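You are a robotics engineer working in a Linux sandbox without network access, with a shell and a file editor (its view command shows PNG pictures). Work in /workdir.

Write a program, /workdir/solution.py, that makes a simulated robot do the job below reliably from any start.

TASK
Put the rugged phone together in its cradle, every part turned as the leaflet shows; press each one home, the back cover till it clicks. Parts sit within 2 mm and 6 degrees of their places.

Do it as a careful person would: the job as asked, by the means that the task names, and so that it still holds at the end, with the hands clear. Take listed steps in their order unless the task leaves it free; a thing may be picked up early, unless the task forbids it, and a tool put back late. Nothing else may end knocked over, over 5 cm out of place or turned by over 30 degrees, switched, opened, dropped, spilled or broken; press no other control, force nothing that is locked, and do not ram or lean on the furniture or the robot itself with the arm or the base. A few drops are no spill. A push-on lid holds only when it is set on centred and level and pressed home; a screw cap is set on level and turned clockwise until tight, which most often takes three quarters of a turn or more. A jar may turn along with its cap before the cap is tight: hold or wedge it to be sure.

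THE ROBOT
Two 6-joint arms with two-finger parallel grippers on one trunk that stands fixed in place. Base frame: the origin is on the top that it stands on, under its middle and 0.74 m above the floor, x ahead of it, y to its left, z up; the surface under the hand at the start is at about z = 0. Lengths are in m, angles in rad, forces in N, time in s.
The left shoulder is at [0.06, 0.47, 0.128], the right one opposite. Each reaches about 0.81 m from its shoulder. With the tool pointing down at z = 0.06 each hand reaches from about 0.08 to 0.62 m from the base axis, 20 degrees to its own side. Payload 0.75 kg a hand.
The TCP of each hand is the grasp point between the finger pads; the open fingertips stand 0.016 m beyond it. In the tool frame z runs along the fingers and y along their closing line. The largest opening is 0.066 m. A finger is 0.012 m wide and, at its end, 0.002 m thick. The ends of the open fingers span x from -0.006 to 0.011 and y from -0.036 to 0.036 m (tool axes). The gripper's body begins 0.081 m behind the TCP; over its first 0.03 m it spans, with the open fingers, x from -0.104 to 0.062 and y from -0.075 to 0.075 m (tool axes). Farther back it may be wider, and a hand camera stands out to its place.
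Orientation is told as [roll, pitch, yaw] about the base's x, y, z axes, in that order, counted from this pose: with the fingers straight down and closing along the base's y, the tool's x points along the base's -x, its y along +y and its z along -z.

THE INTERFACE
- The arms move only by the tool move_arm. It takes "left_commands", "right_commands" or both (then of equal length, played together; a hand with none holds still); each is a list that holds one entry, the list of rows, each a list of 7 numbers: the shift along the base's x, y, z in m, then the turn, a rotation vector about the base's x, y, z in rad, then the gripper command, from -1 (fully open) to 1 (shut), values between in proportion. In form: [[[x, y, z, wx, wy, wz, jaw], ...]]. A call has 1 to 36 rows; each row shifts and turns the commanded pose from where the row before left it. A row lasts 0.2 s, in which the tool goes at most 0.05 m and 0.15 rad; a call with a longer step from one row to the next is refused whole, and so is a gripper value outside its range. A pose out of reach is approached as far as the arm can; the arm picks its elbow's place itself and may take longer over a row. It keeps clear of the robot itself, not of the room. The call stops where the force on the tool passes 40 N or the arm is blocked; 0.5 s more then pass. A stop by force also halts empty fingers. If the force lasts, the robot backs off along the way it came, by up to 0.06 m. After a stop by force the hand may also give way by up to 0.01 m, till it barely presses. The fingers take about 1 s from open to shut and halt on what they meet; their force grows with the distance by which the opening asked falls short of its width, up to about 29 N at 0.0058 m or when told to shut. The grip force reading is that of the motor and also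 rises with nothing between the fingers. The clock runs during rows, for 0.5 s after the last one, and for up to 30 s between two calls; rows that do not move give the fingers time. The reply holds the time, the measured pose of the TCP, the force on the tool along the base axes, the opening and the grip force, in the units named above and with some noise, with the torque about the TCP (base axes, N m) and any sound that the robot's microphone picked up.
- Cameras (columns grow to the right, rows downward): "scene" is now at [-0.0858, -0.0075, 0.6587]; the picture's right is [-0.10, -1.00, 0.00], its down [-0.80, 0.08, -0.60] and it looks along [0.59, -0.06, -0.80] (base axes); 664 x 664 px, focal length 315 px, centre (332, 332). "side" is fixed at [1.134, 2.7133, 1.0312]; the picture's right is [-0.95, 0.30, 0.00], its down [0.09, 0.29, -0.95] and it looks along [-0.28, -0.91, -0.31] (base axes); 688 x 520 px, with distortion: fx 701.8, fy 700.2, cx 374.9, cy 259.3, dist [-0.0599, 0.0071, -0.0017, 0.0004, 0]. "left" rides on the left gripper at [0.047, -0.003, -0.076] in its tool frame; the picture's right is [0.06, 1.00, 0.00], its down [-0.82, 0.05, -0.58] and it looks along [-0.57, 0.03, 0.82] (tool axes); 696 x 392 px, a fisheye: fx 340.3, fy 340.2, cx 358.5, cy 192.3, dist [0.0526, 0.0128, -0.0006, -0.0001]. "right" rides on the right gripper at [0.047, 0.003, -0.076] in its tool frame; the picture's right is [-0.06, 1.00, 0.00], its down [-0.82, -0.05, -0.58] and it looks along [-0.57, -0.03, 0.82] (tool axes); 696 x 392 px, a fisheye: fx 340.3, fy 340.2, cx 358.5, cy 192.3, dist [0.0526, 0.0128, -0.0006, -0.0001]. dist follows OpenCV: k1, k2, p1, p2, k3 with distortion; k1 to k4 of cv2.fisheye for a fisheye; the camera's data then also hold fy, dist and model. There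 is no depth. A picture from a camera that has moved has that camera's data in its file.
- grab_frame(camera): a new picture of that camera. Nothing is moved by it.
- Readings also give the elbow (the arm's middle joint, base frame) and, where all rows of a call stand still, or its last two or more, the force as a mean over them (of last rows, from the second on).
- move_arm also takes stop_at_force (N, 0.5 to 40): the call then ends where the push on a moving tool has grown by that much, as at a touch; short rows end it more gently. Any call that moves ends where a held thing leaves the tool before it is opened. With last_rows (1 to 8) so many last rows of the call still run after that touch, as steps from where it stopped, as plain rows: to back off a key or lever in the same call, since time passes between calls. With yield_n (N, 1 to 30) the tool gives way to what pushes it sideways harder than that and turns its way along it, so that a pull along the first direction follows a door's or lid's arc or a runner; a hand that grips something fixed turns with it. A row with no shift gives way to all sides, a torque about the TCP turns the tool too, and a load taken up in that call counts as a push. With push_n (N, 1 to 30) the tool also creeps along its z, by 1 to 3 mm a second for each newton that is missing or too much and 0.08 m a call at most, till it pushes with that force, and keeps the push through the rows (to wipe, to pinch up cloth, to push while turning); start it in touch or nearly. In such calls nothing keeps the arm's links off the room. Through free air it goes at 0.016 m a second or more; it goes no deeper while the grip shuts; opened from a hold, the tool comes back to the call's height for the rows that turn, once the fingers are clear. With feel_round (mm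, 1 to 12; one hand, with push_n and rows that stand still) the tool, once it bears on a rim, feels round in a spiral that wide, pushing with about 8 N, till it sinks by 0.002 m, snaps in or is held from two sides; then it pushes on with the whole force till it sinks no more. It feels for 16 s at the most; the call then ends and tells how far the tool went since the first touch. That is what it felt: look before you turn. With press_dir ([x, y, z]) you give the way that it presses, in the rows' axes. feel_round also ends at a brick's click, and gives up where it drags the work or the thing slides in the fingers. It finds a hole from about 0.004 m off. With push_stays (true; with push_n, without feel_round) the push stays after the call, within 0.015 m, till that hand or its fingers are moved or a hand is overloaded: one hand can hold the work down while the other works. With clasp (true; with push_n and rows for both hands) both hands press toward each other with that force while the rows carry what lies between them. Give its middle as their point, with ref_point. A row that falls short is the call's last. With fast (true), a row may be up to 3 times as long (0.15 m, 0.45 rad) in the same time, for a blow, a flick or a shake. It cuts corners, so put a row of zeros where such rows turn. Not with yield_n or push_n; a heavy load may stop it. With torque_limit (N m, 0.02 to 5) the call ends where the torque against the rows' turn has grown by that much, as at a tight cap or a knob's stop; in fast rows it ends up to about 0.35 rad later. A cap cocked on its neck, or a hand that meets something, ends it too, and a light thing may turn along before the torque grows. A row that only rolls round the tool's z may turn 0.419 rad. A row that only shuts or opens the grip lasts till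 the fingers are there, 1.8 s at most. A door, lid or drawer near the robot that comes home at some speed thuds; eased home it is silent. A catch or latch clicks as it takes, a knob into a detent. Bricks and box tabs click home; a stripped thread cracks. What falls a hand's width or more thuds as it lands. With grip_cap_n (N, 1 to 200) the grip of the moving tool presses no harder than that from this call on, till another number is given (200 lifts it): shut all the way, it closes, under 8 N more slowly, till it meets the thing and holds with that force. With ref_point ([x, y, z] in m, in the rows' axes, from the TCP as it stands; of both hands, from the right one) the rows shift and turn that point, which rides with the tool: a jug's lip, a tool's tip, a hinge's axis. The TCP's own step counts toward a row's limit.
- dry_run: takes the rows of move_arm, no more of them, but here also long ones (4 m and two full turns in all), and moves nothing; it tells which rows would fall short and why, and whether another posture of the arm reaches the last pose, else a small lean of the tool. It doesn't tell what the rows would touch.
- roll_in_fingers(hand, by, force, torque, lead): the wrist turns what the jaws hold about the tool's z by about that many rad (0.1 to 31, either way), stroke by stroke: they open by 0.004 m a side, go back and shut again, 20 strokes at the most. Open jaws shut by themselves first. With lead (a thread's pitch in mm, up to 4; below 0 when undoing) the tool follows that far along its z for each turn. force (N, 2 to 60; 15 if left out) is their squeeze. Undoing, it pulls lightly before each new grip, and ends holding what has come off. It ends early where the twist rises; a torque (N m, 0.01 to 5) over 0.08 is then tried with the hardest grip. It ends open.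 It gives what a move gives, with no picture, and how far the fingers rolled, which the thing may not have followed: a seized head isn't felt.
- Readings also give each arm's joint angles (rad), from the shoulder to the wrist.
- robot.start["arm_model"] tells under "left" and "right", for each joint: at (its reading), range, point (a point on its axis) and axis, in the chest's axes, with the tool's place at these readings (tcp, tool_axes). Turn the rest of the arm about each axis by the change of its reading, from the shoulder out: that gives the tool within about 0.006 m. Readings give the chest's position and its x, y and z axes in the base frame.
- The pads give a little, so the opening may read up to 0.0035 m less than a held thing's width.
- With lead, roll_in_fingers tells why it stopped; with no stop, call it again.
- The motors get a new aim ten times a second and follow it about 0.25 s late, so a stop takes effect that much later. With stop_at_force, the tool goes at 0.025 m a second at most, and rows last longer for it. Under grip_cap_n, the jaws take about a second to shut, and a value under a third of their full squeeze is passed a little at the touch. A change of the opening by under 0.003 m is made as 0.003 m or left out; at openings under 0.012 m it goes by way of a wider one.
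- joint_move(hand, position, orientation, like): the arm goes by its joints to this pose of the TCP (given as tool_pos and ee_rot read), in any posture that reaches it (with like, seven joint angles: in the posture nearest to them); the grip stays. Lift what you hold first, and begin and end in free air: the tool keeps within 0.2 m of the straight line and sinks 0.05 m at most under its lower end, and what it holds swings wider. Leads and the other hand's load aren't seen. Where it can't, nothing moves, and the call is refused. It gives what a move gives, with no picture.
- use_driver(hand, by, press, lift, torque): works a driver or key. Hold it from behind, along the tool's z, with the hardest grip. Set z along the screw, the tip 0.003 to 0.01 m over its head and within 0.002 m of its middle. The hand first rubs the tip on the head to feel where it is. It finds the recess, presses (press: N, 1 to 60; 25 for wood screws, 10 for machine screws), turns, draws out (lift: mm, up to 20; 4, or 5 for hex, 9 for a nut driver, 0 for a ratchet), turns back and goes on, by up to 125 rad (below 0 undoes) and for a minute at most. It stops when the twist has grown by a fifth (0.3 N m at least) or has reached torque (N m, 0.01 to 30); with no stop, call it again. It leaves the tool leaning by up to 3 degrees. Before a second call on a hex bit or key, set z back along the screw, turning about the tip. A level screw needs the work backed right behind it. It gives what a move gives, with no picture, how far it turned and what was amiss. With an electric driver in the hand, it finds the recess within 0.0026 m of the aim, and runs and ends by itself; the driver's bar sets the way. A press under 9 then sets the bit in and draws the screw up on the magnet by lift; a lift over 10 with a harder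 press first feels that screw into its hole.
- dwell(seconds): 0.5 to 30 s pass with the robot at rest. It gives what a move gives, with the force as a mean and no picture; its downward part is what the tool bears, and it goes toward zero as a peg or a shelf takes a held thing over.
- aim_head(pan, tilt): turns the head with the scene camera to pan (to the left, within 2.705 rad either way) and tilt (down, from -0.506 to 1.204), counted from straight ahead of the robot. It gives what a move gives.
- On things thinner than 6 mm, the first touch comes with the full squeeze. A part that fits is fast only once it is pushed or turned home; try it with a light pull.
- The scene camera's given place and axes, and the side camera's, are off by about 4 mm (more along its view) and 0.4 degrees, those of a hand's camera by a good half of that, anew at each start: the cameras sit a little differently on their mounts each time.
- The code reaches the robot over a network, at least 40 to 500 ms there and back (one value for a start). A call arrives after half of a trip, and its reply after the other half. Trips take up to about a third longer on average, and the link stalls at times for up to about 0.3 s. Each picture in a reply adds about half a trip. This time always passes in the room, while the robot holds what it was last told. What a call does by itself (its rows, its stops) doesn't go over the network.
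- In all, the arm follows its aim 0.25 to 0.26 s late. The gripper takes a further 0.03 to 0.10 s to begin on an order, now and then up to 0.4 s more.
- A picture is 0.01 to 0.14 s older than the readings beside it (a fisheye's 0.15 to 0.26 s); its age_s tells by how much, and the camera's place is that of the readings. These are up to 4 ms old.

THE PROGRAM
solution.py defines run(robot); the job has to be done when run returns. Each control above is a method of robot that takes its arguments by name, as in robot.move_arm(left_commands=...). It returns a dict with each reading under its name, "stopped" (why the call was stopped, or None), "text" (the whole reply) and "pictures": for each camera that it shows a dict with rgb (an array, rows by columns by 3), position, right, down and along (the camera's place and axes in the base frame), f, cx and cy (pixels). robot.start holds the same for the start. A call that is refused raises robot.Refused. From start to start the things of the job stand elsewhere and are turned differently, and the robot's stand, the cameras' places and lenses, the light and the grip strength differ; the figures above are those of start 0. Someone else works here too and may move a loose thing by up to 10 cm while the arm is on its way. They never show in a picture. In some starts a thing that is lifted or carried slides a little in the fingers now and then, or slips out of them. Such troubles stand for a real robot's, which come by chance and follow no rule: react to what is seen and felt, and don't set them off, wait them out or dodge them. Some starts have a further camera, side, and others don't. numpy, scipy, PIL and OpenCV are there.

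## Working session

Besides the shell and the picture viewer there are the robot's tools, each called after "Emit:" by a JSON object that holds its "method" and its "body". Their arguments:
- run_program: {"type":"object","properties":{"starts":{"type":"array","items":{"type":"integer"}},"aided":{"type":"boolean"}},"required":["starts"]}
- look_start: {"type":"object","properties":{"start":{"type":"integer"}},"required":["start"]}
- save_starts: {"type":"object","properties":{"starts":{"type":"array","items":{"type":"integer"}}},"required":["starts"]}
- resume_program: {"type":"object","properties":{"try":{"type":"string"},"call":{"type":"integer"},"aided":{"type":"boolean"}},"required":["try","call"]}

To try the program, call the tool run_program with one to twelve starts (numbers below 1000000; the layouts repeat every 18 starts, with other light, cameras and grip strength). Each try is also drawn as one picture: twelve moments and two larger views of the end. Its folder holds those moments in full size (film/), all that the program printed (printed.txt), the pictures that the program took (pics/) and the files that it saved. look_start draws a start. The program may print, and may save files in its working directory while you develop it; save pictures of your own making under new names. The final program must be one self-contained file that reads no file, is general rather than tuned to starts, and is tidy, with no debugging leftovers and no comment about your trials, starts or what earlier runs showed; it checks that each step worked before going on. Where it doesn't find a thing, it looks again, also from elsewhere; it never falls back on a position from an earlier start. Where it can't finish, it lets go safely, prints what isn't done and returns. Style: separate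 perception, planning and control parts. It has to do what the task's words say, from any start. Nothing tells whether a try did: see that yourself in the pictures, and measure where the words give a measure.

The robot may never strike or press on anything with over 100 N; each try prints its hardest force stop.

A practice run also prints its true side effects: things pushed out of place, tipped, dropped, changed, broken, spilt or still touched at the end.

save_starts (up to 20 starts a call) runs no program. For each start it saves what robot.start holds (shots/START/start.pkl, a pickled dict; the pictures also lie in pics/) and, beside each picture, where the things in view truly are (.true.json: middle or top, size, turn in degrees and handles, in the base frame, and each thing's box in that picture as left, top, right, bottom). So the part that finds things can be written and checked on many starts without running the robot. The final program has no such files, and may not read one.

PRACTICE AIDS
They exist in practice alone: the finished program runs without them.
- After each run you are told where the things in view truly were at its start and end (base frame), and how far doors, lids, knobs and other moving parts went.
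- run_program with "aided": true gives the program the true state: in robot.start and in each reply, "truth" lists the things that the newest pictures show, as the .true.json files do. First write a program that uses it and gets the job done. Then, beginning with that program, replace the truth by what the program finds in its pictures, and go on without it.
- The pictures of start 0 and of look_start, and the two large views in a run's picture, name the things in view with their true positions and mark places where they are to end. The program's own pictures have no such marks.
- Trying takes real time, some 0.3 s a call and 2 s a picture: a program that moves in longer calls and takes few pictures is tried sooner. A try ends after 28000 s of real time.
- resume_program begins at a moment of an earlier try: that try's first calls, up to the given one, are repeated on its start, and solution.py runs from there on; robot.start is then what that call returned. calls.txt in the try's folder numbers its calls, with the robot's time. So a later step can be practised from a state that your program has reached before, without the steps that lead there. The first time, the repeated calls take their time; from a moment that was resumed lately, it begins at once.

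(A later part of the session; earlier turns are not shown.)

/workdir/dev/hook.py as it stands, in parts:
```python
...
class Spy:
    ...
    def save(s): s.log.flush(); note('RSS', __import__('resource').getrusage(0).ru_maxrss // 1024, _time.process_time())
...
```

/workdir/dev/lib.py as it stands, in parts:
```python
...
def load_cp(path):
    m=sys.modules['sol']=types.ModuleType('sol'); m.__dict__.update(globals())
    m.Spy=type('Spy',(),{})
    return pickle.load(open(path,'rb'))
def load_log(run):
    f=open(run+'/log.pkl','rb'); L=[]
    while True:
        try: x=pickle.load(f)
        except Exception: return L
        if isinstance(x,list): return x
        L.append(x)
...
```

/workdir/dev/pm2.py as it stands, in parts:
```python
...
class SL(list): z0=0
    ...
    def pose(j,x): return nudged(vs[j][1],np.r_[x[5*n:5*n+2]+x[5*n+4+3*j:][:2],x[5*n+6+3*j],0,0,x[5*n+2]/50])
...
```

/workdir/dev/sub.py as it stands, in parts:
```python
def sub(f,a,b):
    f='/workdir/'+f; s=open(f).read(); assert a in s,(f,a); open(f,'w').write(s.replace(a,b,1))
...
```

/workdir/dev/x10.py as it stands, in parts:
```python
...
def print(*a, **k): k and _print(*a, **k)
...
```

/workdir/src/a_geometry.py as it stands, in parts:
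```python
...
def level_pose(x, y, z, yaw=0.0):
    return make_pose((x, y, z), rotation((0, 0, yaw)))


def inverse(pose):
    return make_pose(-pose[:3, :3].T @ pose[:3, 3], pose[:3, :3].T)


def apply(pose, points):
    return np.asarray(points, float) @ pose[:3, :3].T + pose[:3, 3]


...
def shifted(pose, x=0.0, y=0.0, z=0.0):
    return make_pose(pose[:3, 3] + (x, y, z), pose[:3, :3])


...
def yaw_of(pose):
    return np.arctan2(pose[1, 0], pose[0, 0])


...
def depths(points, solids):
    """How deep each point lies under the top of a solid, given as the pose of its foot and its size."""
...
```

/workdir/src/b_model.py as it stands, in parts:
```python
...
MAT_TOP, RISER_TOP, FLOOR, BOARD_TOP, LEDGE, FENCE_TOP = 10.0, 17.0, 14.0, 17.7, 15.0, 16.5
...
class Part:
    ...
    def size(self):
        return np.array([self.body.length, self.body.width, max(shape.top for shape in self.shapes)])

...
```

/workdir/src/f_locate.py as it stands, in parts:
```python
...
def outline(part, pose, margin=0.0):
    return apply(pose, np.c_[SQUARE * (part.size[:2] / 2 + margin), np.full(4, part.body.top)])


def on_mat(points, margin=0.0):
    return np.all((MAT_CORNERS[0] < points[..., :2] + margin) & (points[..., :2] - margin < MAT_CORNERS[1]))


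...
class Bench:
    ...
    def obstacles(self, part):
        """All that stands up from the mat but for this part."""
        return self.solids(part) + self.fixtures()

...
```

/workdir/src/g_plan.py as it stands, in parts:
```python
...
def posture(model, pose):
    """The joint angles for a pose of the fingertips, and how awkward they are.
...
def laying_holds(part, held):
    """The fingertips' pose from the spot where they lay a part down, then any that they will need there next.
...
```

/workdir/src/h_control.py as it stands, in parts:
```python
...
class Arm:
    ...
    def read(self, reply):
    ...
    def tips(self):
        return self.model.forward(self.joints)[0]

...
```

```bash
cd /workdir; cat > /tmp/a.py <<'E'
exec(open('/workdir/dev/lib.py').read())
run='/workdir/runs/029_start36'
job=load_cp(run+'/cp511.pkl')[0]; L=load_log(run); A={a.name:a for a in job.arms}; a=A['left']
for n,(name,kw,rep) in enumerate(L,1):
    if 512<=n<=535:
        if name=='move_arm':
            a.read(rep)
            rows=np.array(kw['left_commands'][0])
            print(n,'tips',a.tips[:3,3],'F',a.force,'J',np.round(a.joints*1000,1), rep.get('heard'))
            if n in (521,530,531): print(np.c_[(rows[:,:3]*1000)@a.base[:3,:3].T,(rows[:,3:6]*1000)@a.base[:3,:3].T])
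        T={t['name']:t for t in rep.get('truth') or []}
        if 'phone main board' in T: t=T['phone main board']; print('    ',n,name,t['centre'],t['yaw'],t['tilt'],t['foot_top_z'], [ (k,T[k]['centre']) for k in ('shield can',) if k in T])
E
python3 /tmp/a.py
```

```text
512 tips [-46.09  17.47  38.51] F [ 4.32  4.09 -0.3 ] J [ 969.1  529.4 1387.9   29.9 1223.8 1014.4] None
     512 move_arm [0.309, 0.065, 0.017] -90.0 0 [0.014, 0.019] [('shield can', [0.328, 0.066, 0.04])]
513 tips [-46.83  16.81  41.5 ] F [4.03 3.38 0.2 ] J [ 969.2  519.5 1394.5   30.3 1222.8 1014.4] None
     513 move_arm [0.309, 0.065, 0.017] -90.0 0 [0.014, 0.019] [('shield can', [0.327, 0.067, 0.043])]
514 tips [-46.34  15.15  33.77] F [0.27 0.13 1.18] J [ 969.6  529.4 1404.8   37.4 1205.7 1002.9] None
     514 move_arm [0.309, 0.065, 0.017] -90.0 0 [0.014, 0.019] [('shield can', [0.326, 0.067, 0.035])]
     515 grab_frame [0.309, 0.065, 0.017] -90.0 0 [0.014, 0.019] [('shield can', [0.326, 0.067, 0.035])]
516 tips [-46.37  15.23  30.37] F [-0.1 -0.2 -0.3] J [ 969.7  534.6 1408.1   37.  1198.4  995.8] None
     516 move_arm [0.309, 0.065, 0.017] -90.0 0 [0.014, 0.019] [('shield can', [0.326, 0.066, 0.032])]
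517 tips [-46.13  15.91  27.26] F [ 1.8  -0.06  1.8 ] J [ 968.3  539.3 1411.1   38.3 1189.1  993.7] None
     517 move_arm [0.309, 0.065, 0.017] -90.0 0 [0.014, 0.019] [('shield can', [0.326, 0.066, 0.029])]
518 tips [-45.63  15.89  25.05] F [ 0.11 -0.4   1.3 ] J [ 968.9  543.5 1411.7   38.3 1184.2  994. ] None
     518 move_arm [0.309, 0.065, 0.017] -90.0 0 [0.014, 0.019] [('shield can', [0.326, 0.066, 0.027])]
519 tips [-46.95  16.49  22.96] F [ 0.1 -0.2  0.9] J [ 966.8  545.  1416.6   37.3 1179.6  992.1] None
     519 move_arm [0.309, 0.065, 0.017] -90.0 0 [0.014, 0.019] [('shield can', [0.327, 0.067, 0.024])]
520 tips [-47.55  16.19  22.05] F [-0.5  -0.01  0.4 ] J [ 966.6  544.  1421.5   37.3 1175.6  991.8] None
     520 move_arm [0.31, 0.066, 0.017] -90.0 0 [0.014, 0.019] [('shield can', [0.327, 0.068, 0.024])]
521 tips [-48.48  15.46  42.1 ] F [-0.71  0.29 -1.5 ] J [ 966.6  518.  1395.    37.5 1232.3  992.6] None
[[ -0.81  -0.6   -0.02  -2.98   4.04  -0.18]
 [  4.07   2.89  17.64  20.12 -28.22  -0.28]
 [ -0.12  -0.12   3.94  -0.1   -0.08  -0.38]
 [ -0.13  -0.14   4.29  -0.11  -0.09  -0.42]
 [ -0.12  -0.12   3.93  -0.1   -0.08  -0.39]
 [ -0.09  -0.09   2.88  -0.07  -0.06  -0.29]
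 [ -0.48  -0.35  -0.03  -1.77   2.41  -0.11]
 [  0.     0.     0.     0.     0.     0.  ]]
     521 move_arm [0.309, 0.066, 0.017] -90.0 0 [0.014, 0.019] [('shield can', [0.326, 0.069, 0.044])]
522 tips [-46.56  17.15  40.61] F [-3.37 -1.27  0.3 ] J [ 970.2  522.4 1392.6   27.4 1222.5 1013.3] None
     522 move_arm [0.309, 0.066, 0.017] -90.0 0 [0.014, 0.019] [('shield can', [0.328, 0.067, 0.042])]
523 tips [-46.43  17.27  34.6 ] F [0.03 0.2  1.29] J [ 971.2  529.1 1402.4   24.8 1204.4 1014.8] None
     523 move_arm [0.309, 0.066, 0.017] -90.0 0 [0.014, 0.019] [('shield can', [0.328, 0.067, 0.036])]
     524 grab_frame [0.309, 0.066, 0.017] -90.0 0 [0.014, 0.019] [('shield can', [0.328, 0.067, 0.036])]
525 tips [-46.59  17.03  29.98] F [1.09 0.32 0.9 ] J [ 970.8  532.8 1412.3   26.1 1189.  1012.7] None
     525 move_arm [0.309, 0.066, 0.017] -90.0 0 [0.014, 0.019] [('shield can', [0.327, 0.067, 0.032])]
526 tips [-46.78  15.92  27.08] F [0.19 0.7  1.2 ] J [ 972.5  534.  1420.6   26.2 1179.5 1013. ] None
     526 move_arm [0.309, 0.066, 0.017] -90.0 0 [0.014, 0.019] [('shield can', [0.326, 0.067, 0.029])]
527 tips [-46.97  14.31  24.57] F [-0.02  1.    1.1 ] J [ 975.   533.9 1429.9   26.2 1170.3 1015.3] None
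     527 move_arm [0.309, 0.066, 0.017] -90.0 0 [0.014, 0.019] [('shield can', [0.325, 0.067, 0.026])]
528 tips [-47.1   14.51  23.68] F [-0.29 -0.41  0.6 ] J [ 975.   536.3 1429.    25.1 1170.6 1015.7] None
     528 move_arm [0.309, 0.066, 0.017] -90.0 0 [0.014, 0.019] [('shield can', [0.325, 0.067, 0.025])]
529 tips [-47.13  14.38  22.58] F [-0.2  0.2  1.5] J [ 974.9  539.3 1427.7   25.8 1171.6 1015.3] None
     529 move_arm [0.309, 0.066, 0.017] -90.0 0 [0.014, 0.019] [('shield can', [0.325, 0.067, 0.024])]
530 tips [-50.52  14.15  37.14] F [-0.51  0.49 -1.9 ] J [ 972.3  517.  1414.2   23.7 1215.8 1016.4] None
[[ -1.28  -0.93  -0.03  -4.66   6.39  -0.19]
 [  3.37   2.39  17.45  18.36 -25.85  -0.23]
 [ -0.15  -0.13   4.71  -0.08  -0.06  -0.3 ]
 [ -0.15  -0.13   4.71  -0.08  -0.06  -0.31]
 [ -0.12  -0.1    3.62  -0.06  -0.05  -0.24]
 [ -0.12  -0.09   0.61  -1.02   1.37  -0.1 ]
 [  0.     0.     0.     0.     0.     0.  ]]
     530 move_arm [0.307, 0.07, 0.019] -85.0 0 [0.016, 0.022] [('shield can', [0.324, 0.071, 0.038])]
531 tips [-46.04  15.49  43.5 ] F [-3.04 -2.76 -0.2 ] J [ 971.6  517.6 1390.6   32.  1229.6 1014.5] None
[[  1.23   0.4    1.79   0.39  -3.95   0.56]
 [  1.14  -0.08  -9.   -13.76  13.14  -2.21]
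 [ -0.04   2.3    1.81   0.45  -4.01   5.21]
 [  0.     0.     0.     0.     0.     0.  ]]
     531 move_arm [0.307, 0.07, 0.019] -85.0 0 [0.016, 0.022] [('shield can', [0.326, 0.066, 0.045])]
532 tips [-44.72  16.44  35.79] F [-0.18 -0.04  1.3 ] J [ 971.4  532.2 1392.9   32.2 1212.8 1013.7] None
     532 move_arm [0.307, 0.07, 0.019] -85.0 0 [0.016, 0.022] [('shield can', [0.327, 0.065, 0.037])]
     533 grab_frame [0.307, 0.07, 0.019] -85.0 0 [0.016, 0.022] [('shield can', [0.327, 0.065, 0.037])]
534 tips [-46.51  15.93  31.28] F [ 1.21 -0.68  2.1 ] J [ 970.2  532.  1409.3   32.4 1196.6 1011.9] None
     534 move_arm [0.307, 0.07, 0.019] -85.0 0 [0.016, 0.022] [('shield can', [0.326, 0.067, 0.033])]
535 tips [-47.    16.21  27.77] F [ 1.41 -0.27  0.7 ] J [ 969.1  535.7 1415.4   32.5 1186.8 1010.5] None
     535 move_arm [0.307, 0.07, 0.019] -85.0 0 [0.016, 0.022] [('shield can', [0.327, 0.067, 0.029])]
```

```bash
cd /workdir; cat > /tmp/a.py <<'E'
exec(open('/workdir/dev/lib.py').read())
run='/workdir/runs/029_start36'
L=load_log(run)
ims=[L[n-1][2]['pictures']['left']['rgb'] for n in (515,524,533,580)]
ims=[np.asarray(i)[::-1,::-1] for i in ims]
im=np.vstack([np.hstack(ims[:2]),np.hstack(ims[2:])])
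Image.fromarray(im).save('/tmp/s.png')
for n in (515,520,521,524,529,530,533):
    for t in L[n-1][2]['truth']:
        if t['name'] in('phone main board','shield can','card reader','storage module','phone frame'): print(n,{k:t[k] for k in t if k in('name','centre','yaw','tilt','foot_top_z','size')})
E
python3 /tmp/a.py
```

```text
515 {'name': 'phone main board', 'centre': [0.309, 0.065, 0.017], 'size': [0.029, 0.056, 0.005], 'yaw': -90.0, 'tilt': 0, 'foot_top_z': [0.014, 0.019]}
515 {'name': 'shield can', 'centre': [0.326, 0.067, 0.035], 'size': [0.02, 0.017, 0.005], 'yaw': -90.0, 'tilt': 1, 'foot_top_z': [0.032, 0.038]}
515 {'name': 'card reader', 'centre': [0.307, 0.067, 0.021], 'size': [0.019, 0.013, 0.005], 'yaw': -90.0, 'tilt': 0, 'foot_top_z': [0.018, 0.023]}
515 {'name': 'storage module', 'centre': [0.29, 0.067, 0.021], 'size': [0.016, 0.012, 0.005], 'yaw': -90.0, 'tilt': 0, 'foot_top_z': [0.018, 0.023]}
515 {'name': 'phone frame', 'centre': [0.31, 0.02, 0.014], 'size': [0.172, 0.082, 0.008], 'yaw': -90.0, 'tilt': 0, 'foot_top_z': [0.01, 0.018]}
520 {'name': 'phone main board', 'centre': [0.31, 0.066, 0.017], 'size': [0.029, 0.056, 0.005], 'yaw': -90.0, 'tilt': 0, 'foot_top_z': [0.014, 0.019]}
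520 {'name': 'shield can', 'centre': [0.327, 0.068, 0.024], 'size': [0.02, 0.017, 0.005], 'yaw': -91.0, 'tilt': 1, 'foot_top_z': [0.021, 0.026]}
520 {'name': 'card reader', 'centre': [0.308, 0.067, 0.021], 'size': [0.019, 0.013, 0.005], 'yaw': -90.0, 'tilt': 0, 'foot_top_z': [0.018, 0.023]}
520 {'name': 'storage module', 'centre': [0.291, 0.067, 0.021], 'size': [0.016, 0.012, 0.005], 'yaw': -90.0, 'tilt': 0, 'foot_top_z': [0.018, 0.023]}
520 {'name': 'phone frame', 'centre': [0.31, 0.02, 0.014], 'size': [0.172, 0.082, 0.008], 'yaw': -90.0, 'tilt': 0, 'foot_top_z': [0.01, 0.018]}
521 {'name': 'phone main board', 'centre': [0.309, 0.066, 0.017], 'size': [0.029, 0.056, 0.005], 'yaw': -90.0, 'tilt': 0, 'foot_top_z': [0.014, 0.019]}
521 {'name': 'shield can', 'centre': [0.326, 0.069, 0.044], 'size': [0.02, 0.017, 0.005], 'yaw': -91.0, 'tilt': 1, 'foot_top_z': [0.041, 0.046]}
521 {'name': 'card reader', 'centre': [0.307, 0.067, 0.021], 'size': [0.019, 0.013, 0.005], 'yaw': -90.0, 'tilt': 0, 'foot_top_z': [0.018, 0.023]}
521 {'name': 'storage module', 'centre': [0.29, 0.067, 0.021], 'size': [0.016, 0.012, 0.005], 'yaw': -90.0, 'tilt': 0, 'foot_top_z': [0.018, 0.023]}
521 {'name': 'phone frame', 'centre': [0.31, 0.021, 0.014], 'size': [0.172, 0.082, 0.008], 'yaw': -90.0, 'tilt': 0, 'foot_top_z': [0.01, 0.018]}
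524 {'name': 'phone main board', 'centre': [0.309, 0.066, 0.017], 'size': [0.029, 0.056, 0.005], 'yaw': -90.0, 'tilt': 0, 'foot_top_z': [0.014, 0.019]}
524 {'name': 'shield can', 'centre': [0.328, 0.067, 0.036], 'size': [0.02, 0.017, 0.005], 'yaw': -90.0, 'tilt': 1, 'foot_top_z': [0.033, 0.039]}
524 {'name': 'card reader', 'centre': [0.307, 0.067, 0.021], 'size': [0.019, 0.013, 0.005], 'yaw': -90.0, 'tilt': 0, 'foot_top_z': [0.018, 0.023]}
524 {'name': 'storage module', 'centre': [0.29, 0.067, 0.021], 'size': [0.016, 0.012, 0.005], 'yaw': -90.0, 'tilt': 0, 'foot_top_z': [0.018, 0.023]}
524 {'name': 'phone frame', 'centre': [0.31, 0.021, 0.014], 'size': [0.172, 0.082, 0.008], 'yaw': -90.0, 'tilt': 0, 'foot_top_z': [0.01, 0.018]}
529 {'name': 'phone main board', 'centre': [0.309, 0.066, 0.017], 'size': [0.029, 0.056, 0.005], 'yaw': -90.0, 'tilt': 0, 'foot_top_z': [0.014, 0.019]}
529 {'name': 'shield can', 'centre': [0.325, 0.067, 0.024], 'size': [0.02, 0.017, 0.005], 'yaw': -90.0, 'tilt': 1, 'foot_top_z': [0.021, 0.027]}
529 {'name': 'card reader', 'centre': [0.307, 0.067, 0.021], 'size': [0.019, 0.013, 0.005], 'yaw': -90.0, 'tilt': 0, 'foot_top_z': [0.018, 0.023]}
529 {'name': 'storage module', 'centre': [0.29, 0.067, 0.021], 'size': [0.016, 0.012, 0.005], 'yaw': -90.0, 'tilt': 0, 'foot_top_z': [0.018, 0.023]}
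529 {'name': 'phone frame', 'centre': [0.31, 0.021, 0.014], 'size': [0.172, 0.082, 0.008], 'yaw': -90.0, 'tilt': 0, 'foot_top_z': [0.01, 0.018]}
530 {'name': 'phone main board', 'centre': [0.307, 0.07, 0.019], 'size': [0.029, 0.056, 0.005], 'yaw': -85.0, 'tilt': 0, 'foot_top_z': [0.016, 0.022]}
530 {'name': 'shield can', 'centre': [0.324, 0.071, 0.038], 'size': [0.02, 0.017, 0.005], 'yaw': -90.0, 'tilt': 1, 'foot_top_z': [0.036, 0.041]}
530 {'name': 'card reader', 'centre': [0.305, 0.071, 0.023], 'size': [0.019, 0.013, 0.005], 'yaw': -85.0, 'tilt': 0, 'foot_top_z': [0.021, 0.026]}
530 {'name': 'storage module', 'centre': [0.288, 0.069, 0.023], 'size': [0.016, 0.012, 0.005], 'yaw': -85.0, 'tilt': 0, 'foot_top_z': [0.021, 0.026]}
530 {'name': 'phone frame', 'centre': [0.31, 0.021, 0.014], 'size': [0.172, 0.082, 0.008], 'yaw': -90.0, 'tilt': 0, 'foot_top_z': [0.01, 0.018]}
533 {'name': 'phone main board', 'centre': [0.307, 0.07, 0.019], 'size': [0.029, 0.056, 0.005], 'yaw': -85.0, 'tilt': 0, 'foot_top_z': [0.016, 0.022]}
533 {'name': 'shield can', 'centre': [0.327, 0.065, 0.037], 'size': [0.02, 0.017, 0.005], 'yaw': -90.0, 'tilt': 1, 'foot_top_z': [0.034, 0.04]}
533 {'name': 'card reader', 'centre': [0.305, 0.071, 0.023], 'size': [0.019, 0.013, 0.005], 'yaw': -85.0, 'tilt': 0, 'foot_top_z': [0.021, 0.026]}
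533 {'name': 'storage module', 'centre': [0.288, 0.069, 0.023], 'size': [0.016, 0.012, 0.005], 'yaw': -85.0, 'tilt': 0, 'foot_top_z': [0.021, 0.026]}
533 {'name': 'phone frame', 'centre': [0.31, 0.021, 0.014], 'size': [0.172, 0.082, 0.008], 'yaw': -90.0, 'tilt': 0, 'foot_top_z': [0.01, 0.018]}
```

View /tmp/s.png

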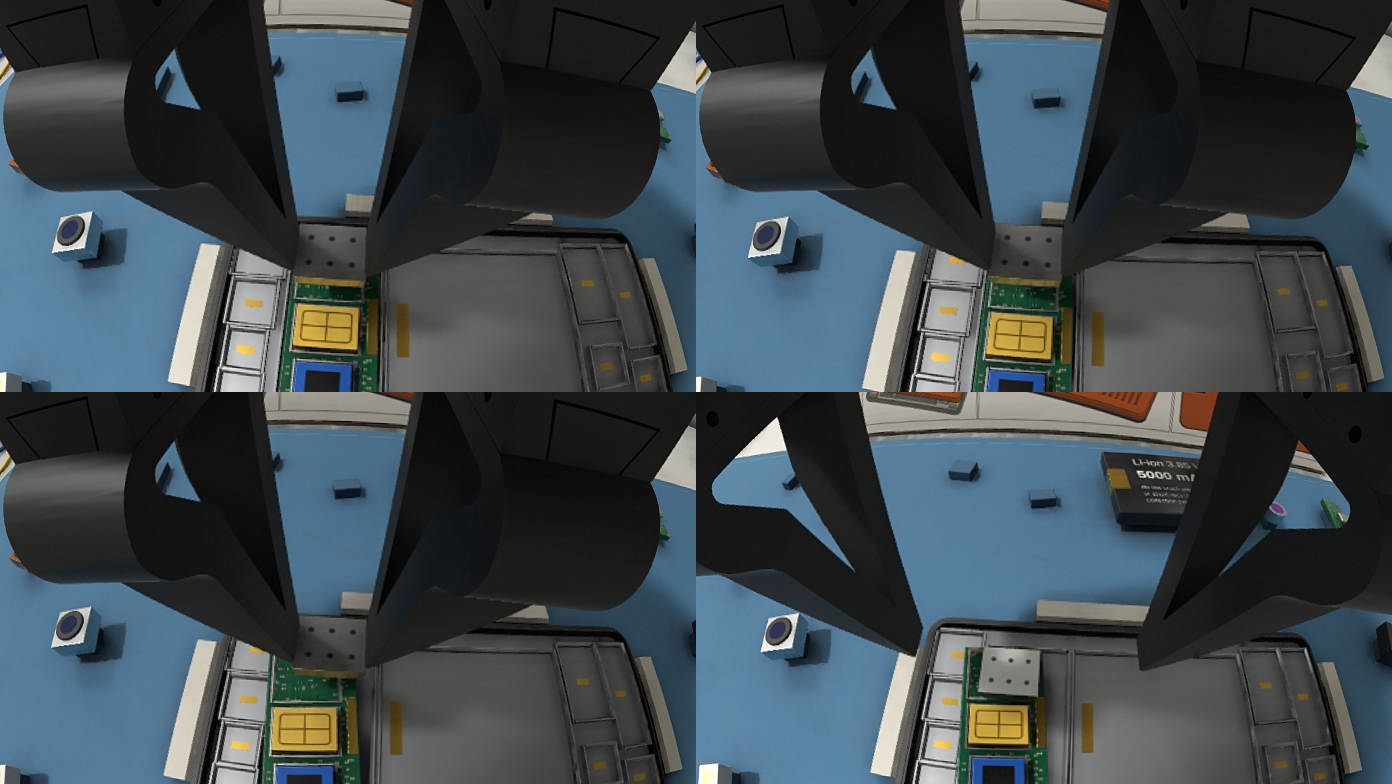

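```bash
cd /workdir; cat > /tmp/a.py <<'E'
import glob,pickle,numpy as np,os
def load(run):
    f=open(run+'/log.pkl','rb')
    while True:
        try: x=pickle.load(f)
        except Exception: return
        if isinstance(x,list): yield from x; return
        yield x
MODS=('storage module','card reader','shield can')
for run in sorted(glob.glob('/workdir/runs/0[12]*')):
    if not os.path.exists(run+'/log.pkl') or int(run.split('/')[-1][:3])<17: continue
    prev=None; ups=[]
    for n,x in enumerate(load(run),1):
        if len(x)!=3 or not isinstance(x[2],dict): continue
        T={t['name']:t for t in x[2].get('truth') or []}
        if 'phone main board' not in T: continue
        b=T['phone main board']
        if prev is not None:
            pb=prev['phone main board']
            for m in MODS:
                if m in T and m in prev:
                    off=(np.array(prev[m]['centre'])-pb['centre'])*1000
                    want={'storage module':-19,'card reader':-2,'shield can':17}[m]
                    if abs(off[0]-want)<4 and abs(off[1]-1.5)<4 and prev[m]['foot_top_z'][0]<0.0235 and T[m]['foot_top_z'][0]>prev[m]['foot_top_z'][0]+0.005:
                        d=(np.array(b['centre'])-pb['centre'])*1000
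                        ups.append('%s@%d z%.0f d%s y%.0f'%(m[:4],n,prev[m]['foot_top_z'][0]*1000,np.round(d).astype(int).tolist(),b['yaw']-pb['yaw']))
        prev={**(prev or {}),**T}
    print(run[14:],ups)
E
python3 /tmp/a.py
```

```text
017_start0 ['card@193 z21 d[0, 0, 0] y0', 'card@202 z20 d[-1, 1, 0] y0', 'card@212 z20 d[-1, 0, 0] y0', 'shie@274 z20 d[-1, 1, 0] y0']
018_start1 ['shie@225 z20 d[0, 0, 0] y0']
018_start2 ['stor@153 z21 d[0, 0, 0] y0', 'card@212 z21 d[-1, 0, 0] y0', 'shie@268 z21 d[0, 0, 0] y0', 'shie@275 z20 d[0, 0, 0] y0']
018_start3 ['stor@123 z20 d[-1, 1, 0] y0', 'stor@134 z20 d[0, 0, 0] y0', 'card@245 z18 d[-1, 0, 0] y0', 'card@272 z18 d[0, 0, 0] y0', 'card@326 z18 d[0, 1, 0] y0']
018_start4 ['stor@139 z21 d[0, 0, 0] y0', 'stor@148 z21 d[0, 1, 0] y0', 'stor@157 z21 d[0, 0, 0] y0', 'stor@167 z20 d[-1, 1, 0] y0', 'shie@274 z20 d[0, 0, 0] y0']
019_start0 []
020_start3 ['stor@172 z19 d[0, 0, 0] y0', 'card@280 z19 d[-1, 1, 0] y0', 'card@290 z21 d[0, 0, 0] y0', 'shie@354 z19 d[-1, 0, 0] y0']
020_start5 ['stor@144 z19 d[0, 0, 0] y0', 'stor@211 z18 d[-1, 0, 20] y0', 'card@211 z18 d[-1, 0, 20] y0', 'shie@290 z19 d[1, 1, 0] y0']
020_start6 ['stor@185 z19 d[0, 0, 0] y0', 'stor@194 z21 d[-1, 0, 0] y0', 'card@257 z19 d[0, -1, 0] y0', 'shie@331 z19 d[0, 0, 0] y0']
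021_start10 ['stor@132 z21 d[0, 0, 0] y0', 'shie@227 z20 d[0, 0, 0] y0', 'shie@240 z21 d[0, 0, 0] y0']
021_start11 []
021_start12 ['stor@133 z21 d[-1, 1, 0] y0', 'stor@141 z22 d[0, 0, 0] y0', 'shie@253 z21 d[0, 0, 0] y0']
021_start7 []
021_start8 []
021_start9 []
022_start13 []
022_start14 ['card@443 z21 d[0, 0, 0] y0', 'card@452 z22 d[0, 0, 0] y0', 'shie@545 z21 d[0, 1, 0] y1']
023_start11 []
023_start16 ['card@197 z22 d[0, 0, 0] y0', 'shie@245 z21 d[0, 0, 0] y0']
023_start17 ['card@205 z21 d[0, 0, 0] y0']
023_start18 ['card@189 z19 d[0, 1, 0] y0', 'card@197 z21 d[0, 0, 0] y0', 'card@206 z21 d[0, 0, 0] y0']
023_start19 ['stor@152 z21 d[0, 0, 0] y0', 'shie@261 z20 d[0, 0, 0] y0']
025_start22 []
025_start23 []
025_start24 []
025_start25 []
025_start26 []
025_start27 []
026_start22 ['stor@296 z21 d[0, 0, 0] y0', 'card@378 z21 d[0, 0, 0] y0', 'card@386 z21 d[0, 0, 0] y0', 'shie@506 z22 d[1, -1, 0] y0', 'shie@515 z21 d[0, 0, 0] y0', 'shie@525 z21 d[0, 0, 0] y0', 'shie@535 z21 d[0, 0, 0] y0']
026_start23 []
026_start24 ['stor@229 z21 d[0, 0, 0] y0', 'card@376 z21 d[0, 0, 0] y0', 'card@385 z21 d[0, 0, 0] y0', 'card@416 z19 d[0, 1, 0] y0', 'card@447 z20 d[0, 0, 0] y1', 'card@457 z22 d[0, 1, 0] y-1']
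026_start25 ['stor@240 z22 d[0, 0, 0] y0', 'stor@248 z21 d[-1, 1, 0] y0', 'shie@609 z22 d[0, 0, 0] y0']
027_start28 ['card@184 z22 d[0, 0, 0] y0', 'card@205 z21 d[0, 0, 0] y0', 'shie@250 z21 d[-1, 1, 0] y0']
027_start29 ['stor@161 z19 d[0, 0, 0] y0', 'stor@171 z21 d[0, 0, 0] y0', 'stor@181 z21 d[0, 0, 0] y0', 'card@264 z21 d[0, 0, 0] y0', 'card@273 z21 d[0, 0, -1] y0']
028_start30 []
028_start31 []
028_start32 ['shie@561 z18 d[0, 0, 0] y0']
028_start33 ['shie@584 z21 d[0, -1, 0] y0', 'shie@593 z21 d[0, 1, 0] y0', 'shie@603 z21 d[0, 0, 0] y0']
029_start34 ['card@389 z21 d[0, 0, 0] y0']
029_start35 ['shie@522 z21 d[0, 0, 0] y0']
029_start36 ['card@363 z21 d[0, 1, 0] y0', 'card@371 z21 d[0, 0, 0] y0', 'card@380 z22 d[0, 0, 0] y0', 'shie@521 z21 d[-1, 0, 0] y0', 'shie@530 z21 d[-2, 4, 2] y5', 'shie@670 z21 d[0, 1, 0] y1']
029_start37 ['stor@284 z22 d[0, 0, 0] y0', 'stor@305 z18 d[0, 0, 0] y0', 'card@439 z21 d[0, 0, 0] y0', 'shie@533 z22 d[0, 0, 0] y0']
```

```bash
cd /workdir; grep -n "battery\|set down\|CHECKPOINT" runs/029_start34/notes.txt | tail -32 | cut -c1-200; ls runs/029_start34/*.pkl | tail -8
```

```text
806:1116 CHECKPOINT
823:1133 CHECKPOINT
826:1136 CHECKPOINT
853:1170 CHECKPOINT
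872:1204 CHECKPOINT
890:1223 CHECKPOINT
893:1226 CHECKPOINT
922:1264 CHECKPOINT
923:1265 set down [115.  70.  10.]
943:1299 CHECKPOINT
963:1338 CHECKPOINT
964:1338 pick battery left [ 0.33 -0.   -0.95] (90, 0) 10.9
968:1342 mark battery 0.45 -0.0
972:1349 mark battery 0.5 0.0
980:1358 CHECKPOINT
981:1361 DROPPED battery 0.34 (array([18., 84., 10.]), 'tilt', 8)
982:1361 SETBACK battery test drop
983:1361 CHECKPOINT
988:1371 SEEK battery 3 1.59 [18.21 84.02 13.71] 7.59 (array([-0.21, -0.02, -3.71, -0.38]), 'tilt', 8)
993:1378 SEEK battery 3 1.55 [18.11 84.23 13.46] 7.62 (array([-0.11, -0.23, -3.46, -0.28]), 'tilt', 8)
994:1378 pick battery right [-0.44  0.   -0.9 ] (90, -6) 7.0
998:1381 mark battery 0.25 0.15
1002:1388 mark battery 0.46 0.19
1010:1400 CHECKPOINT
1011:1401 SETBACK battery there is no room to lay it down
1012:1401 CHECKPOINT
1013:1402 SETBACK battery there is no room to lay it down
1014:1402 CHECKPOINT
1015:1402 SETBACK battery there is no room to lay it down
1016:1402 CHECKPOINT
1017:1402 EXC failed battery (array([[ 1.  , -0.05,  0.  , 20.  ],
1027:sol.Setback: the battery could not be put in
runs/029_start34/seek0943.pkl
runs/029_start34/seek1023.pkl
runs/029_start34/seek1030.pkl
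runs/029_start34/seek1146.pkl
runs/029_start34/seek1153.pkl
runs/029_start34/seek1236.pkl
runs/029_start34/seek1371.pkl
runs/029_start34/seek1378.pkl
```

```bash
cd /workdir; cat > /tmp/a.py <<'E'
exec(open('/workdir/dev/lib.py').read())
job=load_cp('/workdir/runs/029_start34/cp1400.pkl')[0]
arm,part,held=job.arm,job.grip.part,job.grip.held
print([ (p.name,q[:3,3].round()) for p,q in job.bench.places.items()])
print([ (q[:2,3].round()) for q,s in job.bench.risers])
holds=laying_holds(part,held); obstacles=job.bench.obstacles(part); pose=arm.tips@inverse(holds[0])
print(pose[:3,3], np.degrees(yaw_of(pose)))
for margin in (16,12,8,4):
    half = part.size[:2] / 2 + margin
    footprint = [(x, y, 0) for x, y in product(*(np.linspace(-h, h, int(h / 3) + 2) for h in half))]
    res=[]
    for x,y,yaw in product(np.arange(-320, 321, 15), np.arange(-80, 171, 15), (yaw_of(pose), np.pi / 2, -np.pi / 2)):
        spot = level_pose(x, y, MAT_TOP, yaw)
        if on_mat(outline(part, spot, 3.0)) and not depths(apply(spot, footprint), obstacles).any():
            res.append((round(posture(arm.model, shifted(spot @ holds[0], z=20))[1],1),x,y,round(np.degrees(yaw))))
    print(margin,len(res),sorted(res)[:8])
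E
python3 /tmp/a.py
```

```text
[('back cover', array([254.,  60.,  10.])), ('battery', array([21., 82., 29.]))]
[array([-160.,  -45.]), array([ 95., 120.]), array([-150.,   20.]), array([-46., 119.]), array([-225.,  -15.]), array([-216.,   60.]), array([150.,  30.]), array([-96., 144.]), array([160., -40.]), array([-226.,  139.]), array([-165.,  119.]), array([ 24., 129.]), array([155., 126.])]
[21.47 82.44 29.05] 3.5760249548379863
16 116 [(inf, np.int64(-305), np.int64(-65), -90), (inf, np.int64(-305), np.int64(-65), 4), (inf, np.int64(-305), np.int64(-65), 90), (inf, np.int64(-305), np.int64(-50), -90), (inf, np.int64(-305), np.int64(-50), 4), (inf, np.int64(-305), np.int64(-50), 90), (inf, np.int64(-305), np.int64(-35), -90), (inf, np.int64(-305), np.int64(-35), 4)]
12 134 [(np.float64(0.6), np.int64(295), np.int64(-65), 4), (np.float64(0.7), np.int64(310), np.int64(-65), 4), (inf, np.int64(-305), np.int64(-65), -90), (inf, np.int64(-305), np.int64(-65), 4), (inf, np.int64(-305), np.int64(-65), 90), (inf, np.int64(-305), np.int64(-50), -90), (inf, np.int64(-305), np.int64(-50), 4), (inf, np.int64(-305), np.int64(-50), 90)]
8 173 [(np.float64(0.5), np.int64(220), np.int64(-65), 4), (np.float64(0.5), np.int64(235), np.int64(-65), 4), (np.float64(0.5), np.int64(250), np.int64(-65), 4), (np.float64(0.6), np.int64(265), np.int64(-65), 4), (np.float64(0.6), np.int64(280), np.int64(-65), 4), (np.float64(0.6), np.int64(295), np.int64(-65), 4), (np.float64(0.7), np.int64(310), np.int64(-65), 4), (inf, np.int64(-305), np.int64(-65), -90)]
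4 198 [(np.float64(0.4), np.int64(100), np.int64(160), 4), (np.float64(0.5), np.int64(220), np.int64(-65), 4), (np.float64(0.5), np.int64(235), np.int64(-65), 4), (np.float64(0.5), np.int64(250), np.int64(-65), 4), (np.float64(0.6), np.int64(265), np.int64(-65), 4), (np.float64(0.6), np.int64(280), np.int64(-65), 4), (np.float64(0.6), np.int64(295), np.int64(-65), 4), (np.float64(0.6), np.int64(310), np.int64(-65), -90)]
```

```bash
cd /workdir; awk '$1>=190 && $1<=225' runs/020_start5/notes.txt | cut -c1-200; cat > /tmp/a.py <<'E'
exec(open('/workdir/dev/lib.py').read())
L=load_log('/workdir/runs/020_start5')
for n in range(200,214):
    name,kw,rep=L[n-1]; T={t['name']:t for t in rep.get('truth') or []}
    print(n,name,rep.get('heard'),rep.get('stopped'),rep.get('left_grip_width'),[(T[k]['centre'],T[k]['yaw']) for k in ('phone main board','card reader') if k in T])
E
python3 /tmp/a.py
```

```text
192 glide [ 0.13  0.51  0.37 -0.14  0.34 -0.58] [-0.51 -0.59  2.  ]
193 rested [ 0.81  1.17  0.56  0.13  0.16 -0.47] [-1.83 -1.36 -0.5 ]
194 grip 17.8 19 [ 0.46  0.31  0.37 -0.12  0.28 -0.47] [-1.39 -1.29 -0.15]
196 look left seen 0 0.00 [0. 0. 0. 0. 0. 0.]
196 hold 19.4 0.75 [ 0.22 -0.    2.1 ] [ 0.41 -0.    0.27  0.03  0.94 -0.06] 17.8
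196 CHECKPOINT
198 hover [ 0.04  1.18  0.24  0.2  -0.19  0.06]
200 look left seen 56 1.00 [-0.03  0.06 -0.01 -0.    0.01  0.01]
200 hold 19.4 0.95 [ 0.04 -0.    1.99] [-0.17  0.   -0.11  0.01 -0.2  -0.  ] 17.8
200 phone 145.83 0.78 [ 0.12  0.22 -0.08 -0.01  0.   -0.01]
210 sunk [-0.22 -0.06 -0.96 -0.39  0.25  0.26] [-0.52 -0.99  3.3 ] 1
210 PROBE card reader 1.99 0.96 [ 0.7  -1.25] 3.3
212 hover [ 0.55 -0.74  1.13  0.06 -0.2   0.1 ]
214 look left seen 58 0.98 [ 0.12  0.07  0.04  0.01 -0.02 -0.01]
214 hold 19.4 0.69 [ 0.06 -0.    2.03] [ 0.01 -0.    0.04 -0.    0.49  0.  ] 17.8
214 phone 137.23 0.55 [-0.63  0.37 -0.05 -0.    0.01 -0.04]
219 glide [-0.32  0.41 -3.04  0.35 -0.25 -0.32] [1.11 0.28 0.8 ]
225 sunk [-0.53 -0.38  0.2   0.2   0.04 -0.29] [0.71 0.69 4.  ] 2
225 DEPTH card reader 2.03 -0.2 [-0.53 -0.38] 4.0
200 grab_frame None None None [([0.26, 0.065, 0.017], -90.0), ([0.258, 0.065, 0.036], -89.0)]
201 move_arm None None 0.0178 [([0.26, 0.065, 0.017], -90.0), ([0.257, 0.065, 0.032], -89.0)]
202 move_arm None None 0.0178 [([0.26, 0.065, 0.017], -90.0), ([0.258, 0.067, 0.028], -89.0)]
203 move_arm None None 0.0178 [([0.26, 0.065, 0.017], -90.0), ([0.259, 0.067, 0.026], -89.0)]
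204 move_arm None None 0.0178 [([0.26, 0.065, 0.017], -90.0), ([0.259, 0.067, 0.025], -90.0)]
205 move_arm None None 0.0178 [([0.261, 0.066, 0.017], -90.0), ([0.259, 0.068, 0.024], -90.0)]
206 move_arm None None 0.0178 [([0.261, 0.066, 0.017], -90.0), ([0.259, 0.068, 0.023], -90.0)]
207 move_arm None None 0.0178 [([0.261, 0.066, 0.017], -90.0), ([0.259, 0.068, 0.023], -90.0)]
208 move_arm None None 0.0178 [([0.261, 0.066, 0.017], -90.0), ([0.259, 0.067, 0.022], -90.0)]
209 move_arm None None 0.0178 [([0.261, 0.066, 0.017], -90.0), ([0.259, 0.067, 0.022], -90.0)]
210 move_arm None None 0.0178 [([0.261, 0.066, 0.017], -90.0), ([0.259, 0.067, 0.022], -90.0)]
211 move_arm snap None 0.0178 [([0.26, 0.066, 0.037], -90.0), ([0.258, 0.067, 0.041], -90.0)]
212 move_arm None None 0.0178 [([0.261, 0.064, 0.039], -90.0), ([0.259, 0.065, 0.043], -90.0)]
213 move_arm None None 0.0178 [([0.261, 0.064, 0.033], -90.0), ([0.26, 0.066, 0.037], -89.0)]
```

```bash
cd /workdir; cp -r src keep/src_v2a; cat dev/sub.py; cat > /tmp/e.py <<'E'
exec(open('/workdir/dev/sub.py').read())
E
python3 dev/summ.py 02[789] 1 | tail -18 | cut -c1-330
```

```text
def sub(f,a,b):
    f='/workdir/'+f; s=open(f).read(); assert a in s,(f,a); open(f,'w').write(s.replace(a,b,1))
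def between(f,a,b,new):
    f='/workdir/'+f; s=open(f).read(); i=s.index(a); j=s.index(b,i) if b else len(s); open(f,'w').write(s[:i]+new+s[j:])
029_start37 1821 set down [-290.   -5.   10.]
029_start37 backcov 1855 slid 1.14 1.29 [-0.49  0.05  0.61 -0.04  0.03  0.2 ]
029_start37 backcov 1858 slid 0.88 1.15 [-0.46 -0.04  1.88  0.13  0.03 -1.33]
- | cradle 0.77..0.80 first 0.91..1.00 rss 243.00..336.00 cpu 73.60..536.86
mainboa | npick 23 like 0.81..0.88 loc 0.61..0.92 mark 0.58..0.71 dmark 0.49..0.59 ngate 28 hold 0.74..1.10 nDEPTH 12 seated 0.15..0.89 off 0.08..0.82 felt -0.14..0.62 vis 0.26..0.99 tilt 0.69..1.58 nFELT 2
storagemod | npick 22 like 0.39..0.89 loc 0.71..1.00 mark 0.48..0.91 dmark -0.03..0.01 ngate 31 hold 0.65..1.43 nDEPTH 12 nFELT 3 seated 0.97..0.97 off 0.75..0.75
cardrea | npick 30 like 0.83..0.94 loc 0.62..1.00 mark 0.00..0.75 dmark 0.00..0.00 ngate 41 hold 0.58..1.31 nDEPTH 10
shieldcan | npick 25 like 0.55..0.96 loc 0.63..1.00 mark 0.00..0.83 dmark 0.00..0.00 ngate 40 hold 0.18..1.25 nDEPTH 14 nFELT 4 seated 0.62..0.89 off 0.60..0.62
widecam | npick 21 like 0.86..0.93 loc 0.50..1.00 mark 0.00..0.91 dmark 0.00..0.00 ngate 25 hold 0.83..1.43 nDEPTH 9
maincam | npick 20 like 0.76..0.94 loc 0.69..1.00 mark 0.69..0.91 dmark 0.00..0.00 ngate 21 hold 0.37..1.34 nDEPTH 10 nFELT 2
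earpiece | npick 18 like 0.86..0.90 loc 0.55..1.00 mark 0.73..0.90 dmark 0.00..0.00 ngate 19 hold 0.87..1.40 nDEPTH 9 seated 0.89..1.00 off 0.14..0.54 felt -0.62..0.10 vis -0.68..0.24 tilt 0.13..1.63
frontcam | npick 23 like 0.85..0.96 loc 0.63..1.00 mark 0.00..0.92 dmark 0.00..0.00 ngate 27 hold 0.67..1.42 nDEPTH 9
earphonesoc | npick 18 like 0.81..0.93 loc 0.68..1.00 mark 0.74..0.89 dmark 0.00..0.00 ngate 21 hold 0.94..1.41 nDEPTH 9 seated 0.96..1.00 off 0.11..0.48 felt -0.35..0.58 vis -0.29..0.24 tilt 0.33..1.27
chargingboa | npick 16 like 0.74..0.82 loc 0.59..0.98 mark 0.60..0.82 dmark 0.19..0.42 ngate 18 hold 0.67..1.14 nDEPTH 18 nFELT 10 seated 0.60..0.79 off 0.19..1.02
coinmot | npick 18 like 0.68..0.91 loc 0.47..1.00 mark 0.00..0.93 dmark 0.00..0.00 ngate 23 hold 0.71..1.38 nDEPTH 7 seated 0.82..1.00 off 0.14..0.70 felt -0.95..-0.42 vis -0.20..0.07 tilt 0.35..1.30
loudspeaker | npick 22 like 0.44..0.88 loc 0.60..0.99 mark 0.00..0.91 dmark 0.00..0.00 ngate 26 hold 0.81..1.40 nDEPTH 8 seated 0.72..0.94 off 0.11..0.95 felt -0.57..1.52 vis 0.11..0.88 tilt 0.38..1.62
battery | npick 24 like 0.55..0.78 loc 0.76..1.00 mark 0.13..0.59 dmark 0.10..0.58 ngate 38 hold 0.46..1.20 nDEPTH 8 seated 0.87..0.96 off 0.17..1.14 felt -0.43..0.26 vis 0.33..0.97 tilt 0.07..1.06 nFELT 2
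backcov | npick 20 like 0.78..0.85 loc 0.56..0.99 mark 0.70..0.87 dmark 0.06..0.49 ngate 26 hold 0.28..1.38 nDEPTH 9 nFELT 4
```

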